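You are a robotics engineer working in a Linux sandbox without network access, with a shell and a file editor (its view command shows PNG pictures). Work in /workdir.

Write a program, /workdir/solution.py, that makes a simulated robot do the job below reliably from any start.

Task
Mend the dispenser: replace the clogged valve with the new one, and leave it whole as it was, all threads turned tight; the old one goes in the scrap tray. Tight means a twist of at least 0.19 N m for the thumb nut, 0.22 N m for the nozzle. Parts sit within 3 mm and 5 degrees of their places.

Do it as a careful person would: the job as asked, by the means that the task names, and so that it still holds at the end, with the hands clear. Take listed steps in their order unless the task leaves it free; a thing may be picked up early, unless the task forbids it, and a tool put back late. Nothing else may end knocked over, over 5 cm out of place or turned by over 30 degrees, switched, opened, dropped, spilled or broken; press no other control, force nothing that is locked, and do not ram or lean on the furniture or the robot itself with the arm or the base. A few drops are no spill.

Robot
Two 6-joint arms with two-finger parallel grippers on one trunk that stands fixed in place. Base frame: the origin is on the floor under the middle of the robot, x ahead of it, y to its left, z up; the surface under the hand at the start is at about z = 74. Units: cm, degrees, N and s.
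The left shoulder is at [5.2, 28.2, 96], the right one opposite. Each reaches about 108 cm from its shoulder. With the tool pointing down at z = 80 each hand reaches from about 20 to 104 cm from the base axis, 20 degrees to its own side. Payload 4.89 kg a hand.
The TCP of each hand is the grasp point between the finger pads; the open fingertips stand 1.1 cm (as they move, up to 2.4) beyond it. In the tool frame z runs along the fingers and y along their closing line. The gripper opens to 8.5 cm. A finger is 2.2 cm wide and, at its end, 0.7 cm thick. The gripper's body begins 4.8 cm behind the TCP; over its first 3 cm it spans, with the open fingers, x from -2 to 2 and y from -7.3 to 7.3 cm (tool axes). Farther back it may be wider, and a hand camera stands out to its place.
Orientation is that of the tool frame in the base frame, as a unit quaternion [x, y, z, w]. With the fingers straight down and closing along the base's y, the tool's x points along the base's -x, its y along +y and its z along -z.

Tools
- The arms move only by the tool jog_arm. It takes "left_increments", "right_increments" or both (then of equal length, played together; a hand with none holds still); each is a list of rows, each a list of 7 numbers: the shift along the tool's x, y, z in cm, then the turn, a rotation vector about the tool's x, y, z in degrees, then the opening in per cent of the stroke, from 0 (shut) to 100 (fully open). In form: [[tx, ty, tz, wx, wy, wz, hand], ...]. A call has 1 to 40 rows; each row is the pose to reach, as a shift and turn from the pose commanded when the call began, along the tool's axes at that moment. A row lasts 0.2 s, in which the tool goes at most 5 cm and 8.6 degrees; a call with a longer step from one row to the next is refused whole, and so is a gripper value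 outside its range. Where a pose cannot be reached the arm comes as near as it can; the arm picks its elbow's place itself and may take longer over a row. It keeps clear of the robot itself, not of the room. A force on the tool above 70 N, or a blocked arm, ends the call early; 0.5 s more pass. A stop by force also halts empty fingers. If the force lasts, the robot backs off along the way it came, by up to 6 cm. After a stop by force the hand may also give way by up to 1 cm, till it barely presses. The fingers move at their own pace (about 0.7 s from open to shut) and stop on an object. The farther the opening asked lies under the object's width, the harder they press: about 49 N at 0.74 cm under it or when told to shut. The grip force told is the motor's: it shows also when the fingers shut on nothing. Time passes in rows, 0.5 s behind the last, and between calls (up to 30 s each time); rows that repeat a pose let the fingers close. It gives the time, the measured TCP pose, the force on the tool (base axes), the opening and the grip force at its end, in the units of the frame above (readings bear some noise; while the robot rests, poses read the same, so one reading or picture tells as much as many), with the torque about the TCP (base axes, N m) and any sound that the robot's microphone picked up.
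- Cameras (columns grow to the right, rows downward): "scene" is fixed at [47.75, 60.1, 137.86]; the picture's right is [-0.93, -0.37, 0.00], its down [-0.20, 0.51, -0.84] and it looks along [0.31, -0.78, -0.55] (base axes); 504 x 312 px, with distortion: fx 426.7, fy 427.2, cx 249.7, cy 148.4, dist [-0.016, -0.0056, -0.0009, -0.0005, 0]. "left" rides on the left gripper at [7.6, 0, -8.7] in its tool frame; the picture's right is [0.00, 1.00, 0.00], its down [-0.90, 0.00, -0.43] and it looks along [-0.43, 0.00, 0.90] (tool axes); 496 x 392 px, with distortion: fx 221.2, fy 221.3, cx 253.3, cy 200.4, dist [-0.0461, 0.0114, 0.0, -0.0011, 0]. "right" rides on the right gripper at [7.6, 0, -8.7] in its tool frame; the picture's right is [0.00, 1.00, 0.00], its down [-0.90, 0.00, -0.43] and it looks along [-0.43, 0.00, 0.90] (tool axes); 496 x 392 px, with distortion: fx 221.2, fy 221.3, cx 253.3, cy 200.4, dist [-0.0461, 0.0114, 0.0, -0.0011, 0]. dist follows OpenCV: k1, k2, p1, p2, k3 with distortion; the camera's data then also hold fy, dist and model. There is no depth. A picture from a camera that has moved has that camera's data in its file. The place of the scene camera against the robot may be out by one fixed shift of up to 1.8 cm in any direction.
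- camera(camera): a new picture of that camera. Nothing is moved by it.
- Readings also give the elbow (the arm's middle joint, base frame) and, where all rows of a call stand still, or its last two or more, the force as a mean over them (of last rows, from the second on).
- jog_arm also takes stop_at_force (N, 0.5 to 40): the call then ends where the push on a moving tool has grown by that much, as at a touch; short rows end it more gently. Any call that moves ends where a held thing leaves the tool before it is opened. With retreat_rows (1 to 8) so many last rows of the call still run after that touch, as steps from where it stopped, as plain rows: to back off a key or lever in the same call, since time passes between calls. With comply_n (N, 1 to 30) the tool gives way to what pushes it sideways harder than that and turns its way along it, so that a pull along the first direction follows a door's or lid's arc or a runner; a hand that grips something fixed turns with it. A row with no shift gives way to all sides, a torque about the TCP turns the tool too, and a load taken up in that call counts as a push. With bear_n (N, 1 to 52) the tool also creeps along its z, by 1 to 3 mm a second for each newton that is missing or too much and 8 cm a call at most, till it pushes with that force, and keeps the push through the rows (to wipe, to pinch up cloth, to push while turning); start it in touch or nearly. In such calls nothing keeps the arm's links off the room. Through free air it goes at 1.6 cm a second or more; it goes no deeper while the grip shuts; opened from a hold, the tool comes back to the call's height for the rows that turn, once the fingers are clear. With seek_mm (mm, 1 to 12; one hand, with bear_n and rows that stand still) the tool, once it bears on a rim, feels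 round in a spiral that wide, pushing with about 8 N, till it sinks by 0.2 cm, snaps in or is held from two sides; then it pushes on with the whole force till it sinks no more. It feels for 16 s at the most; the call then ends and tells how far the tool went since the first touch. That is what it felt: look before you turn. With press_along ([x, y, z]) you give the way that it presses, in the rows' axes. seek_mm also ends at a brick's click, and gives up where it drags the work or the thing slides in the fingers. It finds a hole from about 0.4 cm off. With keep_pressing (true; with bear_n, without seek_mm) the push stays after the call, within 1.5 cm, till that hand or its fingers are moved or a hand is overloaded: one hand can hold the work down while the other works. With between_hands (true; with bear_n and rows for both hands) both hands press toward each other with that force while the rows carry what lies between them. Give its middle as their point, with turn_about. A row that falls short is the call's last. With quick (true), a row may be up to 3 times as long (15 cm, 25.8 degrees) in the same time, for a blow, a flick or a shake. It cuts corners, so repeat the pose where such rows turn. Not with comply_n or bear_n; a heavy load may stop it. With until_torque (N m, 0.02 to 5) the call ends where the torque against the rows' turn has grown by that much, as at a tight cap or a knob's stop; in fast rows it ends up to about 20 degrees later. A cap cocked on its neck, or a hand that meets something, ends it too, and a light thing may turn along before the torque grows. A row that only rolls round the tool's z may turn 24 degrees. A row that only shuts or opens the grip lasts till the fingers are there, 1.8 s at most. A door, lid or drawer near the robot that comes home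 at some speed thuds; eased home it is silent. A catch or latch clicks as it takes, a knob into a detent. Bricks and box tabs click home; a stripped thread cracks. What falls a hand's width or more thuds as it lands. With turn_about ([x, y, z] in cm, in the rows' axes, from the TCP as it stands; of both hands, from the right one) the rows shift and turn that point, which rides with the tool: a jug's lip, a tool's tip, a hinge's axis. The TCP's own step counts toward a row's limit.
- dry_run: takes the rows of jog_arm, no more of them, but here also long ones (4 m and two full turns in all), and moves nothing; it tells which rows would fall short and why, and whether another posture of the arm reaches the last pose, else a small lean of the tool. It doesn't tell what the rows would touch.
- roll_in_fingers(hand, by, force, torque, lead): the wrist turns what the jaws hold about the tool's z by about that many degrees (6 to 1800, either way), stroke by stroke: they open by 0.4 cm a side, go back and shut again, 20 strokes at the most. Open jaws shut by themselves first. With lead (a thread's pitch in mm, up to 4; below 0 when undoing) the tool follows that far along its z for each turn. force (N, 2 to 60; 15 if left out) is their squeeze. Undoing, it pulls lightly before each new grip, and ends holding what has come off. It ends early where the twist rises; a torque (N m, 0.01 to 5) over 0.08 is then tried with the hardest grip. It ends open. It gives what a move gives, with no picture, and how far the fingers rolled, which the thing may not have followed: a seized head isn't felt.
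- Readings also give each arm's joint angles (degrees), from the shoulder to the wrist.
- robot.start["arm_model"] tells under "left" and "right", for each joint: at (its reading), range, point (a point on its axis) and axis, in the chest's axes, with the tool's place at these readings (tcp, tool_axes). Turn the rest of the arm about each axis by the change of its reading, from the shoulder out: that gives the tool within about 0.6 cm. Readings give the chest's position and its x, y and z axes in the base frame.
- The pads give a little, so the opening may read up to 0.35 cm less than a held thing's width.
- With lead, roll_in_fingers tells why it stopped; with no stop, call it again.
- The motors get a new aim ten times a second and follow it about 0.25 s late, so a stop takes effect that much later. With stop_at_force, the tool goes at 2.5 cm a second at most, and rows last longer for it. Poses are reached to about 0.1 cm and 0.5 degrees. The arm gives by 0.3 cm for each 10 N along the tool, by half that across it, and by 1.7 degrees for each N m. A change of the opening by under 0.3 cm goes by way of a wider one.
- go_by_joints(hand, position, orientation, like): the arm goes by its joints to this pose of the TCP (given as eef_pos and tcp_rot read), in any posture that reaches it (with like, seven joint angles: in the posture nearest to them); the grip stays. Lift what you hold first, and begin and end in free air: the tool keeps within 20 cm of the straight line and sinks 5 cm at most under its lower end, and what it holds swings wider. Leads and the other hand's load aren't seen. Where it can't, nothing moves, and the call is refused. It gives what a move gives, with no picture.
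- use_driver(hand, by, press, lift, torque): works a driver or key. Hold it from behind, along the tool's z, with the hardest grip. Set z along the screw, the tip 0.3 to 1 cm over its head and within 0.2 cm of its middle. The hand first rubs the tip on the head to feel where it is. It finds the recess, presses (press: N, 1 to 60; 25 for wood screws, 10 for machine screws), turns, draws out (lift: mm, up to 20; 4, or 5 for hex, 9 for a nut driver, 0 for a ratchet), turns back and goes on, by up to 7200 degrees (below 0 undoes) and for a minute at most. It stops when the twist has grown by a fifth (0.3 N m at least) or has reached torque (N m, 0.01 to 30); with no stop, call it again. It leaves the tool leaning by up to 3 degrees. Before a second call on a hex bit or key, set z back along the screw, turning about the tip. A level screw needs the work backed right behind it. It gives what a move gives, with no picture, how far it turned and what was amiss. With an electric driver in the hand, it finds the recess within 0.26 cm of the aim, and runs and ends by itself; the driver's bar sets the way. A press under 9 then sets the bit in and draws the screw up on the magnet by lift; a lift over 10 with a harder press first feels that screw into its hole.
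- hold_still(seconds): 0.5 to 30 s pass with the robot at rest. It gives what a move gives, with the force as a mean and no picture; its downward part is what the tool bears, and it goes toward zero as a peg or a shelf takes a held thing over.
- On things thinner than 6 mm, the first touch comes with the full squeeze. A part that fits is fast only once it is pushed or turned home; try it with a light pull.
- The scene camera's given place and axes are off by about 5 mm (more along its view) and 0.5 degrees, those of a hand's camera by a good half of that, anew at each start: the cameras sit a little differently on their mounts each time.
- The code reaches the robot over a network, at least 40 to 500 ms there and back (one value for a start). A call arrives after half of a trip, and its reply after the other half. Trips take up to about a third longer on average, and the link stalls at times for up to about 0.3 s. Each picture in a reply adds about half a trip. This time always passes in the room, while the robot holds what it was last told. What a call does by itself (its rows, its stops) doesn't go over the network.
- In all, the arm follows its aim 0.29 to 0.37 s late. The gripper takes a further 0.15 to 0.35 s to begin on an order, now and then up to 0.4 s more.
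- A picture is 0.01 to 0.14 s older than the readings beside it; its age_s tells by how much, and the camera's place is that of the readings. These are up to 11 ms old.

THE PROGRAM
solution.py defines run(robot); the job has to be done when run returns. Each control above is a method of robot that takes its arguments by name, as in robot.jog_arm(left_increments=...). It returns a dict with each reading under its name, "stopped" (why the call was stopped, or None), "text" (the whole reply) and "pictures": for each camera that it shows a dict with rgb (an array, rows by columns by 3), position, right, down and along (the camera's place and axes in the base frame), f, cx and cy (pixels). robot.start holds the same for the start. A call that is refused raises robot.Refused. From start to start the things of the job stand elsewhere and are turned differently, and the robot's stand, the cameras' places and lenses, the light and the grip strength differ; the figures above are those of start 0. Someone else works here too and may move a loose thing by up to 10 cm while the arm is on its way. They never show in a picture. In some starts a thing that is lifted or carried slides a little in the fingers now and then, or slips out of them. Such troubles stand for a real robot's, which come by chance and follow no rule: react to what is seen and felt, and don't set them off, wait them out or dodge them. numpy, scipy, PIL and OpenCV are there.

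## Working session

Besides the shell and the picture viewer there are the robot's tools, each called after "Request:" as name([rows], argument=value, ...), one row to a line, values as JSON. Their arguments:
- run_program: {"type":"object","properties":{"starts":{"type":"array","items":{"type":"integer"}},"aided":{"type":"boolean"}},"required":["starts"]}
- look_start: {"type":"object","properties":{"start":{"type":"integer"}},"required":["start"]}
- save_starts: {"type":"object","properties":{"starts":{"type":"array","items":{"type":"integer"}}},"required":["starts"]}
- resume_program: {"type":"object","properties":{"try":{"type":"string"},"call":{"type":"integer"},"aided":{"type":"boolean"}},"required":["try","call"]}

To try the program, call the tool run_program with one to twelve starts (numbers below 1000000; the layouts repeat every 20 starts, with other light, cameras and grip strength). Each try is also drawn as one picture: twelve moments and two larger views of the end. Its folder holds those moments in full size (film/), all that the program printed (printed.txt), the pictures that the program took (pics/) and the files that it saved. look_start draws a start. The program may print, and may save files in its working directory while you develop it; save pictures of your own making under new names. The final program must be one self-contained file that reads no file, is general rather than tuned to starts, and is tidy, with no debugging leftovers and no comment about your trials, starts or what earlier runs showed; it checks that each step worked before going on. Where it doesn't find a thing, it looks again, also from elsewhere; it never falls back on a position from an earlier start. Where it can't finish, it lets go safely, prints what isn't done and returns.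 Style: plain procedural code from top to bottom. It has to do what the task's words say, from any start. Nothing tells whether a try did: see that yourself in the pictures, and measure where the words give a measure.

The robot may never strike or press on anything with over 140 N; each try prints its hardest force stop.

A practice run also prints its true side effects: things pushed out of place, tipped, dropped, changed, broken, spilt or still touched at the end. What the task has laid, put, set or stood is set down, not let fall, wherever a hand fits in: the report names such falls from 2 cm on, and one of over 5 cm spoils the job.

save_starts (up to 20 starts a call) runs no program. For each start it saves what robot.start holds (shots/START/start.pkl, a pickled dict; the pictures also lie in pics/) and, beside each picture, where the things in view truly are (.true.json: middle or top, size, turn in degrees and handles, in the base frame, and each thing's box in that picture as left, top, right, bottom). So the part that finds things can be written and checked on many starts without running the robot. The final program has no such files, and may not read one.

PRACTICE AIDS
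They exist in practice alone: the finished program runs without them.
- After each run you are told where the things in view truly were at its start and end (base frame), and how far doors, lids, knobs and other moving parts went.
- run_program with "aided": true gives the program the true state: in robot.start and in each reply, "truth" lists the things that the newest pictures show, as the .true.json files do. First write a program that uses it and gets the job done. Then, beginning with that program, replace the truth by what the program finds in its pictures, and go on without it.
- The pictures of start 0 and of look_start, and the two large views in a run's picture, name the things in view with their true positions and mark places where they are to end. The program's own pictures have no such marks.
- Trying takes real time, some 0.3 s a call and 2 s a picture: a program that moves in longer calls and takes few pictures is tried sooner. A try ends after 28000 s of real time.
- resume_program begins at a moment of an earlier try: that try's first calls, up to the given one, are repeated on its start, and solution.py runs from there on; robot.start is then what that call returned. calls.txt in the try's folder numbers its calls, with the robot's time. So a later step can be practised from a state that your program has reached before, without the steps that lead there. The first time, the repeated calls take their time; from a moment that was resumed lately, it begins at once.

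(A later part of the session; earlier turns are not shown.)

```bash
cd /workdir && wc -l dev/sol.py && sed -n 1,420p dev/sol.py
```

```text
1174 dev/sol.py
"""Replaces the dispenser's clogged valve, with the left hand and the camera that rides on it.

Units are cm, degrees, N and N m. An aim of the hand is (x, y, z, yaw, lean), where yaw 0 and lean 0
is straight down. A pose of a thing is (x, y, z of its middle, azimuth, tilt).
"""
from types import SimpleNamespace

import cv2
import numpy as np
from scipy.ndimage import binary_fill_holes
from scipy.optimize import least_squares
from scipy.spatial.transform import Rotation


class Mishap(Exception):
    """A step went wrong and can be tried again."""


class Unfinished(Exception):
    """The job cannot go on."""


job = SimpleNamespace()

DOWN = np.diag([-1.0, 1.0, -1.0])
OPEN = 8.5
UP = np.array([0, 0, 1.0, 0, 0])

# The dispenser: distances from its post, and heights above the table.
STUD_AT, SOCKET_AT = 6.4, 3.2
BLOCK_TOP, STUD_TOP, POST_TOP = 5.6, 10.3, 12.4

# Maps of the table are indexed [y, x].
CELL = 0.2
CORNER = np.array([20.0, -60.0])
GRID = CORNER + CELL * np.dstack(np.meshgrid(np.arange(550), np.arange(650)))


# ---------------------------------------------------------------- shapes of the things

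def round_outline(profile, bores):
    """Edges of a turned part: rows of point, tangent, two face normals, fewest and most faces seen, length."""
    profile = np.array([(0, 0), *profile, (0, profile[-1][1])], float)
    profile[:, 1] -= profile[-1, 1] / 2
    steps = np.diff(profile, axis=0)
    normals = steps[:, ::-1] * [1, -1] / np.linalg.norm(steps, axis=1)[:, None]
    circles = [((radius, profile[end, 1]), normals[end], normals[end], 2) for radius, end in bores]
    for k in range(1, len(steps)):
        convex = steps[k - 1, 0] * steps[k, 1] > steps[k - 1, 1] * steps[k, 0]
        circles.append((profile[k], normals[k - 1], normals[k], 1 if convex else 2))
    rows = []
    for point, first, second, fewest in circles:
        count = max(12, int(point[0] * 16))
        for a in np.arange(count) * 2 * np.pi / count:
            rows.append([*spun(point, a), -np.sin(a), np.cos(a), 0, *spun(first, a), *spun(second, a),
                         fewest, 2, 2 * np.pi * point[0] / count])
    for k in np.flatnonzero(steps[:, 1] > 0):
        length = np.linalg.norm(steps[k])
        count = int(np.ceil(length / 0.8))
        for a in np.arange(20) * np.pi / 10:
            for share in (np.arange(count) + 0.5) / count:
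                rows.append([*spun(profile[k] + share * steps[k], a), *spun(steps[k] / length, a),
                             *spun(normals[k], a - np.pi / 20), *spun(normals[k], a + np.pi / 20),
                             1, 1, length / count])
    return np.array(rows, np.float32)


def spun(pair, angle):
    return pair[0] * np.cos(angle), pair[0] * np.sin(angle), pair[1]


def box_outline(size, holes=()):
    """Edges of a flat box and of the holes along its top, in the rows of round_outline."""
    half, unit, rows = np.array(size) / 2, np.eye(3), []
    for along, across in ((0, 1), (1, 0)):
        count = int(size[along] / 0.7)
        for side, up in ((-1, -1), (-1, 1), (1, -1), (1, 1)):
            for share in (np.arange(count) + 0.5) / count * 2 - 1:
                point = half * (share * unit[along] + side * unit[across] + up * unit[2])
                rows.append([*point, *unit[along], *(side * unit[across]), 0, 0, up, 1, 2, 0.3])
    for x, radius in holes:
        for a in np.arange(16) * np.pi / 8:
            rows.append([x + radius * np.cos(a), radius * np.sin(a), half[2], -np.sin(a), np.cos(a), 0,
                         0, 0, 1, 0, 0, 1, 2, 2, radius * np.pi / 4])
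    return np.array(rows, np.float32)


# width and height: its size. band: the stretch of its height that the fingers can hold, grip: the best height there.
# rests: the tilts at which it can lie. seat and pin: where its foot belongs, and the top of what it goes onto.
# pitch, thread: of its thread and the length engaged, twist: the torque it is tightened with.
# colours: the ranges of its hue, chroma and glow (see prepare).
ANY = (-999, 999)
NOZZLE = dict(name='nozzle', width=3.95, height=5.8, band=(0, 2.05), grip=1.25, rests=(0, 104, 180),
              seat=8.4, pin=POST_TOP, pitch=0.15, thread=0.35, twist=0.42, colours=(ANY, (0, 0.35), (-9, -0.3)),
              outline=round_outline([(2, 0), (2, 2.05), (1.2, 5.8)], [(1, -1), (1.6, 0)]))
DIFFUSER = dict(name='diffuser', width=2.8, height=1.9, band=(0, 0.82), grip=0.8, rests=(0, 90, 180),
                seat=8.4, pin=POST_TOP, colours=(ANY, (0, 0.3), ANY),
                outline=round_outline([(1.39, 0), (1.39, 0.82), (0.96, 1.9)], [(0.64, -1), (0.64, 0)]))
NUT = dict(name='thumb nut', width=2.55, height=1.5, band=(0.52, 1.5), grip=1.15, rests=(0, 90, 180),
           seat=8.4, pin=STUD_TOP, pitch=0.1, thread=0.6, twist=0.34, colours=((60, 120), (0.3, 9), ANY),
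           outline=round_outline([(0.7, 0), (0.7, 0.52), (1.27, 0.52), (1.27, 1.5)], [(0.34, -1), (0.34, 0)]))
PLATE = dict(name='clamp plate', width=4.4, height=0.8, band=(0, 0.8), grip=0.8, rests=(0,), round=False,
             seat=7.6, pin=POST_TOP, colours=(ANY, (0, 0.3), ANY),
             outline=box_outline((16, 4.4, 0.8), [(-STUD_AT, 0.35), (0, 0.68), (STUD_AT, 0.35)]))
NEW_VALVE = dict(name='new valve', width=2.2, height=4.2, band=(0, 4.2), grip=3.3, rests=(0, 90),
                 seat=3.4, pin=BLOCK_TOP, colours=((28, 64), (0.4, 9), (0.2, 9)),
                 outline=round_outline([(1.07, 0), (1.07, 4.2)], [(0.37, -1)]))
OLD_VALVE = dict(NEW_VALVE, name='clogged valve', colours=((24, 66), (0.3, 9), (-9, 0.6)))
TRAY = dict(name='scrap tray', height=2.8, rests=(0,), round=False, colours=((-15, 24), (0.45, 9), ANY),
            outline=box_outline((11, 9, 2.8)))


def new_thing(kind):
    thing = SimpleNamespace(**{'round': True, 'pitch': 0, 'thread': 0, **kind})
    thing.pose = thing.home = None
    thing.fitted = thing.lost = thing.doubtful = False
    return thing


def attitude(poses):
    return Rotation.from_euler('ZY', np.asarray(poses)[..., 3:5], degrees=True).as_matrix()


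def surface(thing, pose):
    return pose[:3] + thing.outline[:, :3] @ attitude(pose).T


def rest_height(thing, tilt):
    return -surface(thing, np.array([0, 0, 0, 0, tilt]))[:, 2].min()


def direction(angle):
    return np.array([np.cos(np.radians(angle)), np.sin(np.radians(angle))])


def angle_of(vector):
    return np.degrees(np.arctan2(vector[..., 1], vector[..., 0]))


def wrapped(angle):
    return (angle + 180) % 360 - 180


def apart(first, second):
    return np.linalg.norm(first[..., :2] - second[..., :2], axis=-1)


def on_axis(distance):
    """The point of the dispenser's long axis at that distance from the post."""
    return job.centre + distance * direction(job.heading)


def home_pose(part, above=0.0):
    return np.array([*part.home, job.table + part.seat + above + part.height / 2, job.heading, 0])


def is_upright(part):
    return abs(part.pose[4]) < 8


def is_on_pin(part):
    return (part.home is not None and apart(part.pose, part.home) < 0.5 and is_upright(part)
            and part.pose[2] - part.height / 2 < job.table + part.pin - 0.3)


# ---------------------------------------------------------------- seeing

def prepare(picture):
    """Colours (against the table's) and edge directions of a picture, without what the fingers hide."""
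    light = np.log(picture['rgb'].astype(np.float32) + 15)
    if job.cast is None:
        job.cast = np.median(light[20:230, 120:380].reshape(-1, 3), axis=0)
    red, green, blue = np.moveaxis(light - job.cast, 2, 0)
    smooth = cv2.GaussianBlur(np.dstack([(red + green + blue) / 3, red - green, green - blue]), (0, 0), 0.6)
    chroma = np.hypot(smooth[..., 1], smooth[..., 2])
    gx, gy = cv2.Scharr(smooth, -1, 1, 0) / 32, cv2.Scharr(smooth, -1, 0, 1) / 32
    strength = np.sqrt((gx * gx + gy * gy).sum(2)) + 1e-6
    scale = strength * (cv2.GaussianBlur(strength, (0, 0), 2.5) + 0.015)
    rows, columns = np.indices(red.shape)
    x, y = (columns - picture['cx']) / picture['f'], (rows - picture['cy']) / picture['f']
    usable = y < 0 if job.held else (y < 0.13) | (abs(x) < 0.26) & (y < 0.56)
    edges = np.dstack([(gx * gx - gy * gy).sum(2) / scale, (2 * gx * gy).sum(2) / scale, np.ones_like(scale)])
    edges *= usable[..., None]
    return SimpleNamespace(picture=picture, colours=(angle_of(smooth[..., 1:]), chroma, red + chroma),
                           redness=smooth[..., 1], strength=strength, usable=usable, edges=edges,
                           soft_edges=cv2.GaussianBlur(edges, (0, 0), 1.3))


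def camera_pose(view, mount=None):
    picture = view.picture
    mount = job.mount if mount is None else mount
    frame = np.column_stack([picture['right'], picture['down'], picture['along']])
    return picture['position'] - job.shift + frame @ mount[:3], frame @ Rotation.from_rotvec(mount[3:]).as_matrix()


def to_pixels(view, points):
    picture = view.picture
    k1, k2, p1, p2, k3 = map(float, picture.get('dist', np.zeros(5)))
    depth = np.maximum(points[..., 2], 0.1)
    x, y = np.clip(points[..., 0] / depth, -2, 2), np.clip(points[..., 1] / depth, -2, 2)
    rr = x * x + y * y
    bend = 1 + rr * (k1 + rr * (k2 + rr * k3))
    return (picture['f'] * (x * bend + 2 * p1 * x * y + p2 * (rr + 2 * x * x)) + picture['cx'],
            picture.get('fy', picture['f']) * (y * bend + p1 * (rr + 2 * y * y) + 2 * p2 * x * y) + picture['cy'])


def project(view, points, mount=None):
    origin, frame = camera_pose(view, mount)
    return to_pixels(view, (points - origin) @ frame)


def sample(image, pixels):
    columns, rows = (np.atleast_2d(values).astype(np.float32) for values in pixels)
    return cv2.remap(image.astype(np.float32, copy=False), columns, rows, cv2.INTER_LINEAR)


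def map_pixels(view, z):
    """Where each cell of the map, at height z, lies in the picture."""
    return project(view, np.dstack([GRID, np.broadcast_to(z, GRID.shape[:2])]))


def coloured(view, thing):
    tests = [(low <= values) & (values < high) for values, (low, high) in zip(view.colours, thing.colours)]
    return (np.all(tests, axis=0) & view.usable).astype(np.float32)


def colour_match(views, thing, poses):
    """The share of the thing's body that shows its colour, in the view that shows most."""
    points = poses[:, None, :3] + 0.7 * thing.outline[::3, :3] @ attitude(poses).transpose(0, 2, 1)
    return np.max([sample(coloured(view, thing), project(view, points)).mean(1) for view in views], axis=0)


def seen_edges(view, thing, poses):
    """Pixels, directions and weights of the edges that each pose would show; a crease counts half."""
    rows = thing.outline
    origin, frame = camera_pose(view)
    turn = attitude(poses)
    eye = np.einsum('pij,pi->pj', turn, origin - poses[:, :3]).astype(np.float32)
    faces = sum((eye @ rows[:, k:k + 3].T > (rows[:, :3] * rows[:, k:k + 3]).sum(1)).astype(np.int8) for k in (6, 9))
    seen = (faces >= rows[:, 12]) & (faces <= rows[:, 13])
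    if thing.name == 'thumb nut':
        underside = thing.band[0] - thing.height / 2 + 0.02
        hub = (rows[:, 2] < underside) & (np.hypot(rows[:, 0], rows[:, 1]) < 1)
        share = (underside - rows[hub, 2]) / (eye[:, 2:] - rows[hub, 2] + 1e-6)
        crossing = rows[hub, :2] + share[..., None] * (eye[:, None, :2] - rows[hub, :2])
        seen[:, hub] &= (share < 0) | (np.linalg.norm(crossing, axis=2) > thing.width / 2)
    to_camera = (turn.transpose(0, 2, 1) @ frame).astype(np.float32)
    points, tangents = (rows[:, :3] - eye[:, None]) @ to_camera, rows[:, 3:6] @ to_camera
    du, dv = (tangents[..., k] - tangents[..., 2] * points[..., k] / points[..., 2] for k in (0, 1))
    return to_pixels(view, points), du, dv, seen * rows[:, 14] * np.where(faces == 1, np.float32(1), np.float32(0.5))


def edge_match(views, thing, poses, soft=False):
    """How well the pictures bear out each pose's edges, those of every direction: about 1 for a true pose."""
    total = length = visible = 0
    for view in views:
        pixels, du, dv, weight = seen_edges(view, thing, poses)
        square = du * du + dv * dv + 1e-9
        cos, sin = (dv * dv - du * du) / square, -2 * du * dv / square
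        found = sample(view.soft_edges if soft else view.edges, pixels)
        lobes = np.maximum(0, np.stack([cos, sin, -cos, -sin])) ** 2 * (weight * np.sqrt(square))
        total = total + (lobes * (found[..., 0] * cos + found[..., 1] * sin)).sum(2)
        length = length + lobes.sum(2)
        visible = visible + (lobes * found[..., 2]).sum(2)
    length = np.maximum(visible, 0.8 * length)
    each = (total + 0.03 * total.sum(0)) / (length + 0.03 * length.sum(0))
    return (each.mean(0) + each.min(0)) / 2


def refine(views, thing, seeds, spread):
    """The pose near the seeds whose edges match best, and its match."""
    chance = np.random.default_rng(0)
    best = np.atleast_2d(seeds)
    for step in range(7):
        poses = best[chance.integers(len(best), size=160 if step else 480)]
        poses = np.vstack([best, poses + chance.normal(size=poses.shape) * spread * 0.55 ** step])
        values = edge_match(views, thing, poses, soft=step < 2)
        best = poses[np.argsort(-values)[:8 - step]]
    return best[0], float(values.max())


def play_of(thing, tilt, slide, rise=0.0):
    """The spread with which a pose of that tilt is refined."""
    turn = 3 if not thing.round else 12 if 8 < tilt < 172 else 0
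    return np.array([slide, slide, rise, turn, 0])


def scattered_poses(view, thing, region, support, tilts):
    """Random poses at rest on the support, wherever the picture has edges and the thing's colour."""
    chance = np.random.default_rng(0)
    busy = cv2.dilate(cv2.GaussianBlur(view.strength, (0, 0), 1), np.ones((9, 9))) > 0.025
    likely = cv2.GaussianBlur(coloured(view, thing), (0, 0), 3) * (1 if thing is job.tray else busy)
    cells = region & (sample(likely, map_pixels(view, support + thing.height / 2)) > 0.3)
    places, poses = np.column_stack([GRID[cells], support[cells]]), []
    for tilt in tilts:
        count = min(len(places) * 2, 8000) if thing.round and tilt % 180 == 0 else min(len(places) * 24, 24000)
        points = places[chance.integers(max(len(places), 1), size=count)] + [0, 0, rest_height(thing, tilt)]
        poses.append(np.column_stack([points, chance.uniform(-180, 180, count), np.full(count, tilt)]))
    return np.vstack(poses)


def likely_poses(view, thing, poses):
    """The best few of the poses, refined, as (match, pose)."""
    values = np.concatenate([edge_match([view], thing, poses[k:k + 3000], soft=True)
                             for k in range(0, len(poses), 3000)] + [[]])
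    found = []
    while len(found) < 10 and values.max(initial=0) > 0.15:
        top = poses[values.argmax()]
        near = apart(poses, top) < 1.2
        alike = np.flatnonzero(near & (poses[:, 4] == top[4]))
        seeds = poses[alike[np.argsort(-values[alike])[:6]]]
        pose, value = refine([view], thing, seeds, play_of(thing, top[4], 0.25))
        found.append((value * min(1, 0.4 + colour_match([view], thing, pose[None])[0]), pose))
        values[near] = 0
    found.sort(key=lambda entry: -entry[0])
    return [(value, pose) for k, (value, pose) in enumerate(found) if all(apart(pose, other) > 1.5 for _, other in found[:k])]


def plain_cells(view):
    """The cells of the table's plane that the picture shows, and those of them that are bare."""
    pixels = map_pixels(view, job.table)
    seen = sample(view.usable, pixels) > 0.99
    return seen, seen & (sample(cv2.GaussianBlur(view.strength, (0, 0), 1), pixels) < 0.018)


def look():
    view = prepare(job.robot.camera(camera='left')['pictures']['left'])
    view.tcp, view.axes = tcp(), tool_axes()
    seen, plain = plain_cells(view)
    job.bare[seen] = plain[seen]
    return view


# ---------------------------------------------------------------- room for the hand

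def cells_of(points):
    return np.clip(np.rint((points[..., :2] - CORNER) / CELL).astype(np.int32), 0, np.array(GRID.shape[1::-1]) - 1)


def hull_of(points):
    return cv2.fillConvexPoly(np.zeros(GRID.shape[:2], np.uint8), cv2.convexHull(cells_of(points)), 1) > 0


def rectangle(centre, size, angle):
    return cv2.boxPoints((tuple(map(float, centre[:2])), size, float(angle)))


def disc(radius):
    return cv2.getStructuringElement(cv2.MORPH_ELLIPSE, (2 * round(radius / CELL) + 1,) * 2)


def distance_inside(mask):
    return cv2.distanceTransform(mask.astype(np.uint8), cv2.DIST_L2, 5) * CELL


def heights(margin=0.0, but=None):
    """A map of the height of everything known, grown sideways by the margin."""
    field = job.backdrop.copy()
    solids = [(0.4, rectangle(job.centre, (20, 9.5), job.heading)),
              (BLOCK_TOP, rectangle(job.centre, (15.8, 6.3), job.heading)),
              (POST_TOP, rectangle(job.centre, (1.2, 1.2), job.heading))]
    solids += [(STUD_TOP, rectangle(on_axis(at), (0.7, 0.7), job.heading)) for at in (-STUD_AT, STUD_AT)]
    solids += [(PLATE['seat'], rectangle(place, (2, 2), job.heading)) for place in job.kept_valves]
    if job.tray.pose is not None and but is not job.tray:
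        for size, top in (((11, 9), TRAY['height']), ((10.2, 8.2), 0.4)):
            field[hull_of(rectangle(job.tray.pose, size, job.tray.pose[3]))] = top
    for part in job.parts:
        if part.pose is not None and part is not but and part is not job.held:
            points = surface(part, part.pose)
            solids.append((points[:, 2].max() - job.table, points))
    for top, points in solids:
        field = np.maximum(field, np.float32(top) * hull_of(points))
    return job.table + (cv2.dilate(field, disc(margin)) if margin else field)


def tip_length(gap):
    """How far the fingertips stand beyond the TCP."""
    return float(np.interp(gap, [2.6, 4.4, 6, OPEN], [2.39, 2.19, 1.86, 1.07]))


def hand_points(gap, shut=None):
    """Points of the hand and what it holds, in the tool's axes; the fingers may shut down to the second gap."""
    tip, half = tip_length(gap if shut is None else shut), gap / 2
    slices = [(tip, 1.1, half, half + 0.7), (tip - 1.7, 1.1, half, half + 1.3), (tip - 3.7, 1.4, half, half + 2.4),
              (-3.2, 1.9, half * 0.6, half + 3), (-4.8, 2, 0, max(6.3, half + 3.1)), (-7.8, 3.8, 0, 6.3),
              (-14, 4.5, 0, 4.5), (-19, 5, 0, 5), (-24, 6, 0, 6)]
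    points = [(x, side * y, z) for z, deep, inner, outer in slices for side in (-1, 1)
              for x in np.linspace(-deep, deep, int(deep * 2) + 2)
              for y in np.linspace(inner, outer, int(outer - inner) + 2)]
    points += [(x, y, -6.7) for x in (5, 6.5, 8, 9.5) for y in (-2.5, -1, 1, 2.5)]
    return np.vstack([points, job.held.body]) if job.held else np.array(points)


def tool_frame(aims):
    return attitude(aims) @ DOWN


def lowest(field, aims, points):
    """For each aim, the z of the TCP at which one of the points would touch."""
    offsets = points @ tool_frame(aims).transpose(0, 2, 1)
    cells = cells_of(aims[:, None, :3] + offsets)
    return (field[cells[..., 1], cells[..., 0]] - offsets[..., 2]).max(1)


def overreach(aims):
    """By how much the wrist would be farther from the arm's base than the arm is long."""
    wrist = aims[..., :3] - 24.2 * tool_frame(aims)[..., 2]
    return apart(wrist, job.base) - 10.5 - np.sqrt(79.5 ** 2 - (wrist[..., 2] - job.shoulder[2]) ** 2)


def bearing(point):
    """The yaw at which the wrist's roll is in the middle of its range."""
    return angle_of(point[:2] - job.shoulder[:2])


def aims_at(point, offset, yaws, leans):
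    """All aims within reach, of these yaws and leans, that bring the offset (tool axes) to the point."""
    yaws = wrapped(np.asarray(yaws, float) - bearing(point))
    aims = np.array([(*point[:3], bearing(point) + yaw, lean) for yaw in yaws for lean in leans])
    aims[:, :3] -= tool_frame(aims) @ offset
```

```bash
cd /workdir && sed -n 420,820p dev/sol.py
```

```text
    aims[:, :3] -= tool_frame(aims) @ offset
    return aims[(abs(aims[:, 3] - bearing(point)) < 167) & (overreach(aims + 7 * UP) < 0)]


def roomiest(aims, costs, points, spare, but=None):
    """The cheapest aim that has room, raised by at most its spare height, and its cost; tight room costs extra."""
    best = np.inf, None
    for margin, extra in ((1.0, 0), (0.5, 12), (0.1, 35)) if len(aims) else ():
        rise = np.maximum(0, lowest(heights(margin, but), aims, points) + 0.1 - aims[:, 2])
        totals = np.where(rise <= spare, costs + extra + 20 * rise, np.inf)
        k = totals.argmin()
        if totals[k] < best[0]:
            best = totals[k], aims[k] + rise[k] * UP
    return best


def free_spots(near, room, length=0.0, kept=None):
    """Bare places near a point, best first, with that much room around them or around a line along the dispenser."""
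    free = job.bare & (job.inland > 0) & (heights() < job.table + 0.1)
    if kept is not None:
        free &= ~hull_of(kept)
    space = distance_inside(free)
    line = [cells_of(GRID + share * length * direction(job.heading)) for share in np.linspace(-0.5, 0.5, 5)]
    space = np.min([space[cells[..., 1], cells[..., 0]] for cells in line], axis=0)
    costs = (apart(GRID, near) + 12 * np.maximum(0, room - space) + 2 * np.maximum(0, 12 - job.inland)
             + 10 * np.maximum(0, apart(GRID, job.base) - 83) + 2 * np.maximum(0, GRID[..., 0] - job.centre[0])
             + 3 * np.maximum(0, apart(GRID, job.centre) - 20))
    costs[space < 2.5] = np.inf
    for spot in job.bad_spots:
        costs[apart(GRID, spot) < 6] = np.inf
    spots = []
    while len(spots) < 20 and np.isfinite(costs.min()):
        spots.append(GRID[np.unravel_index(costs.argmin(), costs.shape)])
        costs[apart(GRID, spots[-1]) < 3] = np.inf
    if not spots:
        raise Unfinished('there is no bare place on the table')
    return spots


# ---------------------------------------------------------------- moving

def tcp():
    return np.array(job.now['left_eef_pos'], float)


def tool_axes():
    return Rotation.from_quat(job.now['left_tcp_rot']).as_matrix()


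def measured_aim():
    axes, joints = tool_axes(), job.now['left_joint angles']
    rolled = joints[6] - joints[0]
    yaw = rolled + wrapped(angle_of(axes[:, 1]) - 90 - rolled)
    return np.array([*tcp(), yaw, np.degrees(np.arctan2(axes[2, 0], -axes[2, 2]))])


def straighten():
    """Takes out a sideways lean that the hand was left with."""
    skew = Rotation.from_matrix(job.frame.T @ tool_frame(job.aim)).as_rotvec(degrees=True)
    if np.linalg.norm(skew) > 1:
        shares = np.linspace(0, 1, int(np.linalg.norm(skew) / 5) + 2)[1:]
        rows = [[0, 0, 0, *map(float, skew * share), float(job.gap / OPEN * 100)] for share in shares]
        job.now, job.frame = job.robot.jog_arm(left_increments=rows), tool_frame(job.aim)


def play(aims, gaps=None, **options):
    """Moves the hand through the aims, one a row, keeps track of what it was last told, and tells if it was stopped."""
    straighten()
    aims = np.array(aims)
    gaps = np.broadcast_to(job.gap if gaps is None else gaps, len(aims))
    for first in range(0, len(aims), 40):
        start, rows, turn = job.aim, [], np.zeros(3)
        for aim, gap in zip(aims[first:first + 40], gaps[first:]):
            short = Rotation.from_matrix(job.frame.T @ tool_frame(aim)).as_rotvec(degrees=True)
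            ways = [short * (1 + laps * 360 / (np.linalg.norm(short) + 1e-9)) for laps in (0, -1, 1)]
            turn = min(ways, key=lambda way: np.linalg.norm(way - turn))
            rows.append([*map(float, job.frame.T @ (aim[:3] - start[:3])), *map(float, turn), float(gap / OPEN * 100)])
        job.now = job.robot.jog_arm(left_increments=rows, **options)
        job.aim, job.frame, job.gap = aim.copy(), tool_frame(aim), gap
        stopped = job.now['stopped']
        if stopped or 'bear_n' in options or 'out of reach' in job.now['text']:
            catch_up(start, 'stop_at_force' in options or 'until_torque' in options)
        if job.held and ('left the tool' in (stopped or '') or job.now['left_finger_gap'] < job.held.span - 0.5):
            job.held.pose[:2] = tcp()[:2]
            job.held = None
            raise Mishap('it slipped out of the fingers')
        if stopped:
            return True
    return False


def catch_up(start, on_course):
    """After a call that ended early, the hand's aim is where it stands."""
    measured, course = measured_aim(), job.aim[:3] - start[:3]
    if not on_course:
        job.aim, job.frame = measured, tool_axes()
        return
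    if np.linalg.norm(course) > 0.3:
        measured[:3] = start[:3] + course * ((tcp() - start[:3]) @ course) / (course @ course)
    else:
        measured[:2] = job.aim[:2]
    job.aim[:3] = measured[:3]
    if abs(measured[3] - job.aim[3]) > 1:
        job.aim[3] = measured[3]
    job.frame = tool_frame(job.aim)


def glide(corners, gap=None):
    """Moves smoothly through free air along the corners, slower where the way bends."""
    way = np.vstack([job.aim, *corners])
    steps = np.diff(way, axis=0)
    lengths = np.linalg.norm(steps[:, :3], axis=1)
    units = steps[:, :3] / np.maximum(lengths, 0.2)[:, None]
    bends = np.r_[0, 2 * np.linalg.norm(np.diff(units, axis=0), axis=1)]
    efforts = np.maximum(lengths / 3, np.hypot(steps[:, 3], steps[:, 4]) / 7.5)
    clock = np.r_[0, np.cumsum(np.column_stack([bends, efforts]).ravel() + 1e-6)]
    pace = np.r_[0.35, 0.7, np.ones(int(max(0, np.ceil(clock[-1] - 2.2)))), 0.7, 0.35, 0.1]
    ticks = np.cumsum(pace) / pace.sum() * clock[-1]
    aims = np.column_stack([np.interp(ticks, clock, values) for values in np.repeat(way, 2, axis=0)[:-1].T])
    gaps = None if gap is None else np.where(ticks >= clock[2] * (len(corners) > 1), gap, job.gap)
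    if play(aims, gaps):
        raise Mishap('the hand met something on its way')
    if np.linalg.norm(job.now['left_wrist_force']) < 3:
        job.aim[:3] += 0.3 * (tcp() - job.aim[:3])
        drift = Rotation.from_matrix(tool_axes() @ job.frame.T).as_rotvec()
        job.frame = Rotation.from_rotvec(drift * (1 if np.linalg.norm(drift) > 0.012 else 0.4)).as_matrix() @ job.frame


def travel(goal, gap=None):
    """Goes low over whatever is in the way, to the goal or as near above it as there is safe room.

    A steep lean is taken up and given up on the spot, since it is safe at some yaws only.
    """
    start, end = (np.array([*aim[:4], np.clip(aim[4], -32, 32)]) for aim in (job.aim, goal))
    way = np.vstack([np.linspace(job.aim, start, int(abs(job.aim[4] - start[4]) / 2)), np.linspace(start, end, 41),
                     np.linspace(goal, end, int(np.ceil(abs(goal[4] - end[4]) / 2)))[::-1]])
    inward = (job.base[:2] - way[:, :2]) / apart(way, job.base)[:, None]
    way[1:, :2] += (np.maximum(0, overreach(way))[:, None] * inward)[1:]
    if job.held:
        z = lowest(heights(1.0), way, hand_points(job.held.span)) + 0.9
    else:
        field = np.maximum(heights(1.5), job.table + NOZZLE['height'])
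        z = np.maximum(*(lowest(field, way, hand_points(opening)) for opening in (job.gap, gap or job.gap))) + 1.2
    z[0], z[-1] = max(z[0], job.aim[2]), max(z[-1], goal[2])
    k = 0
    while k < len(z) - 1:
        step = ((z[k + 1:] - z[k]) / np.arange(1, len(z) - k)).argmax() + 1
        z[k:k + step + 1] = np.linspace(z[k], z[k + step], step + 1)
        k += step
    way[:, 2] = z
    glide(way, gap)


def feel(z, force, step=0.3):
    """Moves slowly up or down to z, and tells if it met that force on the way."""
    count = int(np.ceil(abs(z - job.aim[2]) / step + 0.01))
    return play(np.linspace(job.aim, job.aim + (z - job.aim[2]) * UP, count + 1)[1:], stop_at_force=force)


def set_fingers(gap):
    play([job.aim] * 3, gap)


def let_go():
    span, job.held = job.held.span, None
    set_fingers(span + 1.2)


def peer(point, yaw, distance, lean=0):
    """A picture of the point from that far along the fingers, with about that yaw and lean."""
    aims = aims_at(point, [0, 0, distance], yaw + np.arange(0, 360, 15), np.arange(-30, 31, 5))
    if not len(aims):
        raise Mishap('it is out of reach')
    rise = np.maximum(0, lowest(heights(1.5), aims, hand_points(OPEN)) + 1.2 - aims[:, 2])
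    costs = abs(wrapped(aims[:, 3] - yaw)) / 10 + abs(aims[:, 4] - lean) / 3 + 2 * rise
    travel(aims[costs.argmin()], None if job.held else OPEN)
    return look()


# ---------------------------------------------------------------- finding things

def find_dispenser(view):
    """The post's place and the long axis, from the nozzle with a thumb nut on either side, as (match, place, angle)."""
    nozzle, nut = new_thing(NOZZLE), new_thing(NUT)
    support = np.full(GRID.shape[:2], job.table + nozzle.seat)
    poses = scattered_poses(view, nozzle, apart(GRID, job.base) < 95, support, [0])
    angles, best = np.arange(0, 180, 2), (0, None, None)
    for value, pose in likely_poses(view, nozzle, poses)[:4]:
        ring = np.tile([*pose[:2], job.table + nut.seat + nut.height / 2, 0, 0], (2, len(angles), 1))
        ring[..., :2] += np.multiply.outer([-STUD_AT, STUD_AT], direction(angles).T)
        k = np.min([edge_match([view], nut, side, soft=True) for side in ring], axis=0).argmax()
        (first, first_value), (second, second_value) = (refine([view], nut, side[k], play_of(nut, 0, 0.3)) for side in ring)
        if min(value, first_value, second_value) > best[0] and abs(apart(first, second) - 2 * STUD_AT) < 0.6:
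            best = min(value, first_value, second_value), (first[:2] + second[:2]) / 2, angle_of(second - first)
    return best


def around_dispenser(cells):
    """The connected stretches of the cells that reach the dispenser's front and sides."""
    labels = cv2.connectedComponents(cells.astype(np.uint8), connectivity=4)[1]
    near = (abs(apart(GRID, job.centre) - 12) < 3) & (GRID[..., 0] < job.centre[0] + 3)
    return (cells & np.isin(labels, np.flatnonzero(np.bincount(labels[near]) * CELL ** 2 > 10))).astype(np.uint8)


def map_table(views):
    """Finds the table's top as the bare surface around the dispenser; what closes it off behind is taken to be tall."""
    plain = [plain_cells(view)[1] for view in views]
    core = np.any([cv2.dilate(around_dispenser(distance_inside(cells) > 2.2), disc(2.2)) for cells in plain], axis=0)
    if not core.any():
        raise Unfinished('the table could not be made out')
    bounds = hull_of(np.vstack([GRID[core], GRID[core] + [40, 0]]))
    top = np.any([around_dispenser(cells & bounds) for cells in plain], axis=0)
    behind = ~binary_fill_holes(top) & (GRID[..., 0] > job.centre[0] + 8) & (GRID[..., 1] < GRID[top][:, 1].max() - 3)
    tall = cv2.morphologyEx(behind.astype(np.uint8), cv2.MORPH_OPEN, np.ones((60, 60), np.uint8))
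    job.backdrop = np.minimum(27, 1.6 * CELL * np.cumsum(tall, axis=1)).astype(np.float32)
    job.inland = distance_inside(hull_of(GRID[top]))


def survey():
    """Looks over the table from above until the dispenser is found."""
    views, best = [], (0, None, None)
    for x, y in ((58, 8), (76, 8), (60, -12), (62, 28), (48, 8)):
        glide([np.array([x, y, job.table + 38, 0, 0])], OPEN)
        views.append(look())
        best = max(best, find_dispenser(views[-1]), key=lambda entry: entry[0])
        if len(views) > 1 and best[0] > 0.6:
            job.centre, job.heading = best[1:]
            return views
    raise Unfinished('the dispenser was not found')


def touch_table():
    """Measures the table's height with the fingertips."""
    gap = 2.6
    z = job.table + tip_length(gap)
    travel(np.array([*free_spots(job.centre, 6)[0], z, 0, 0]), gap)
    if not feel(z + 1.5, 4, 0.5) and feel(z - 2, 3):
        job.table = tcp()[2] - tip_length(gap)


def calibrate():
    """Fits the camera's mounting and the dispenser's place to pictures of the two thumb nuts from all sides."""
    nut = new_thing(NUT)
    top = job.table + nut.seat + nut.height
    views = [peer(np.array([*job.centre, top]), bearing(job.centre) + yaw, distance)
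             for yaw, distance in ((20, 20), (110, 10), (20, 10), (-70, 10), (-160, 10))]
    terms = np.vstack([np.hstack([view.axes, np.eye(3)[:, :2]]) for view in views])
    offsets = np.concatenate([view.picture['position'] - view.tcp for view in views])
    job.shift[:2] = np.linalg.lstsq(terms, offsets, rcond=None)[0][3:]
    for _ in range(2):
        marks = []
        for view in views:
            for at in (-STUD_AT, STUD_AT):
                pose, value = refine([view], nut, [*on_axis(at), top - nut.height / 2, 0, 0], play_of(nut, 0, 0.4))
                if value > 0.8:
                    marks.append((view, at, np.array(project(view, np.array([*pose[:2], top])))))
        if len(marks) < 5:
            raise Mishap('the thumb nuts were not seen well enough')
        start = np.r_[job.mount, job.centre, job.heading]
        fit = least_squares(mark_errors, start, args=(marks, top), loss='soft_l1', f_scale=0.3).x
        job.mount, job.centre, job.heading = fit[:6], fit[6:8], fit[8]


def mark_errors(guess, marks, top):
    errors = [project(view, np.array([*(guess[6:8] + at * direction(guess[8])), top]), guess[:6]) - pixel
              for view, at, pixel in marks]
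    return np.concatenate([*errors, guess[:3] / 1.5, guess[3:6] / 0.03])


def proposals(view, thing, ruled_out):
    """Poses at which the picture may show the thing: at rest on the table or on something known, or on its pin."""
    region = (job.inland > 0) & (job.backdrop < 4) & (apart(GRID, job.centre) < 37)
    for part in job.parts:
        if part is not thing and part.pose is not None and part.outline is thing.outline:
            ruled_out = [*ruled_out, part.pose]
    poses = scattered_poses(view, thing, region, heights(but=thing), thing.rests)
    if thing.home is not None:
        poses = np.vstack([poses, [home_pose(thing, above) for above in np.arange(0, thing.pin - thing.seat, 0.2)]])
    for pose in ruled_out:
        poses = poses[np.linalg.norm(poses[:, :3] - pose[:3], axis=1) > 1.8]
    return [pose for value, pose in likely_poses(view, thing, poses)[:3] if value > 0.45]


def ring_marks(views, pose, end):
    """How striped a valve is near its top (end 1) or its foot (end -1), where its two dark rings belong."""
    axis, along, total = attitude(pose)[:, 2], end * np.linspace(0.5, 1.8, 20), 0
    for view in views:
        facing = np.cross(np.cross(axis, camera_pose(view)[0] - pose[:3]), axis)
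        turns = Rotation.from_rotvec(np.outer([-0.5, 0, 0.5], axis)).apply(facing / np.linalg.norm(facing))
        glow = sample(view.colours[2], project(view, pose[:3] + 1.07 * turns[:, None] + np.outer(along, axis))).mean(0)
        total += np.std(glow - np.polyval(np.polyfit(along, glow, 1), along))
    return total


def identify(views, thing, guess):
    """The pose near the guess that fits the views best, and its match.

    The ways of lying flat on the guess's support come first; a pose that leans on something has to fit clearly better.
    """
    foot = guess[2] - rest_height(thing, guess[4])
    on_pin = thing.home is not None and apart(guess, thing.home) < 0.3 and foot > job.table + thing.seat - 0.1
    fits = []
    for tilt in [0] if on_pin else thing.rests:
        turns = np.arange(0, 360, 20) if thing.round and tilt % 180 else [0]
        seeds = np.array([[*guess[:2], foot + rest_height(thing, tilt), guess[3] + turn, tilt] for turn in turns])
        pose = refine(views, thing, seeds, play_of(thing, tilt, 0.5, 0.5 * on_pin))[0]
        fits.append(refine(views, thing, pose, play_of(thing, tilt, 0.12, 0.04) / [1, 1, 1, 2, 1]))
    if thing is not job.tray:
        pose, value = leaning_pose(views, thing, max(fits, key=lambda fit: fit[1])[0])
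        fits.append((pose, value - 0.15))
    pose, value = max(fits, key=lambda fit: fit[1])
    if thing is job.new_valve and ring_marks(views, pose, 1) > ring_marks(views, pose, -1) * (1 if pose[4] else 1.5):
        pose = np.array([*pose[:3], pose[3] + 180, 180 - pose[4]])
    return pose, value * min(1, 0.5 + colour_match(views, thing, pose[None])[0])


def leaning_pose(views, thing, near):
    """The best pose of any tilt and height near that one, and its match."""
    if thing.round:
        ways = [(azimuth, tilt) for azimuth in range(0, 360, 30) for tilt in range(0, 181, 20)]
    else:
        ways = [(near[3], tilt) for tilt in range(-40, 41, 5)]
    pose = np.array([[*near[:3], *way] for way in ways])
    for spread in ([0.4, 0.4, 0.5, 8, 6], [0.15, 0.15, 0.2, 5, 5]):
        pose, value = refine(views, thing, pose, np.array(spread))
    if thing.round:
        pose[3:] = pose[3] + 180 * (wrapped(pose[4]) < 0), abs(wrapped(pose[4]))
    return pose, value * (surface(thing, pose)[:, 2].min() > job.table - 0.25)


def examine(thing, guess):
    """The thing's pose and match, from close looks at the guess from above and at a slant from two sides."""
    nearest = on_axis(np.clip((guess[:2] - job.centre) @ direction(job.heading), -STUD_AT, STUD_AT))
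    yaw = angle_of(nearest - guess[:2]) if 2 < apart(nearest, guess) < 13 else bearing(guess)
    distance = 8 if thing.round else 13
    return identify([peer(guess[:3], yaw + turn, distance, lean) for turn, lean in ((-60, -25), (0, 0), (60, -25))],
                    thing, guess)


def search(thing, views=(), ruled_out=()):
    """Finds a thing: in the given views, then around where it last was, then all over the table."""
    last = job.centre if thing.pose is None else thing.pose[:2]
    around = [(job.centre + shift, yaw) for shift, yaw in (((-10, 0), 0), ((9, 0), 150), ((-5, 20), -30),
                                                          ((-5, -20), 0), ((14, 18), -30), ((12, -18), -30))]
    around.sort(key=lambda vantage: apart(vantage[0], last))
    views, ruled_out, best, thing.pose = list(views), list(ruled_out), (None, 0.45), None
    for place, yaw in [(last, bearing(last))] * (len(views) + 1) + around:
        view = views.pop(0) if views else peer(np.array([*place, job.table]), yaw, 23)
        for guess in proposals(view, thing, ruled_out):
            ruled_out.append(guess)
            best = max(best, examine(thing, guess), key=lambda fit: fit[1])
            if best[1] > 0.65:
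                break
        if best[1] > 0.65:
            break
    if best[0] is None:
        raise Unfinished(f'the {thing.name} was not found')
    thing.pose, thing.lost = best[0], False


def confirm(thing, view):
    """Tells whether the picture shows the thing about where it is taken to be, and corrects that place."""
    pose, value = refine([view], thing, thing.pose, play_of(thing, thing.pose[4], 0.3))
    seen = value > 0.5 and apart(pose, thing.pose) < 1 and colour_match([view], thing, pose[None])[0] > 0.15
    if seen:
        thing.pose = pose
    return seen


def is_seated(part):
    """Looks at a slant whether the part is on its pin and down on its seat."""
    seat = home_pose(part)
    for side in (90, -90):
        yaw = job.heading - side
        view = peer(seat[:3] - [*(5 * direction(yaw)), 0], yaw, 9)
        pose, value = refine([view], part, seat, np.array([0, 0, 0.5, 0, 0]))
        if value > 0.45 and abs(pose[2] - seat[2]) < 0.28:
            return True
    return False


def find_clogged_socket():
    """The clogged valve is the brown one of the two; the water valve is blue."""
    top = job.table + OLD_VALVE['seat'] + OLD_VALVE['height']
    ring = 0.7 * direction(np.arange(0, 360, 30)).T
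    for yaw in (job.heading - 90, job.heading - 45, job.heading - 135):
        view = peer(np.array([*job.centre, top]), yaw, 11)
        first, second = (np.median(sample(view.redness, project(view, np.column_stack([on_axis(at) + ring, [top] * 12]))))
                         for at in (-SOCKET_AT, SOCKET_AT))
        if abs(first - second) > 0.25:
            return SOCKET_AT * np.sign(second - first)
    raise Unfinished('the clogged valve could not be told from the water valve')


# ---------------------------------------------------------------- threads

def roll_limit(way):
    """The yaw at which the wrist's roll ends: way 1 undoes a thread, -1 does it up."""
    return 166 * way - job.now['left_joint angles'][0]
```

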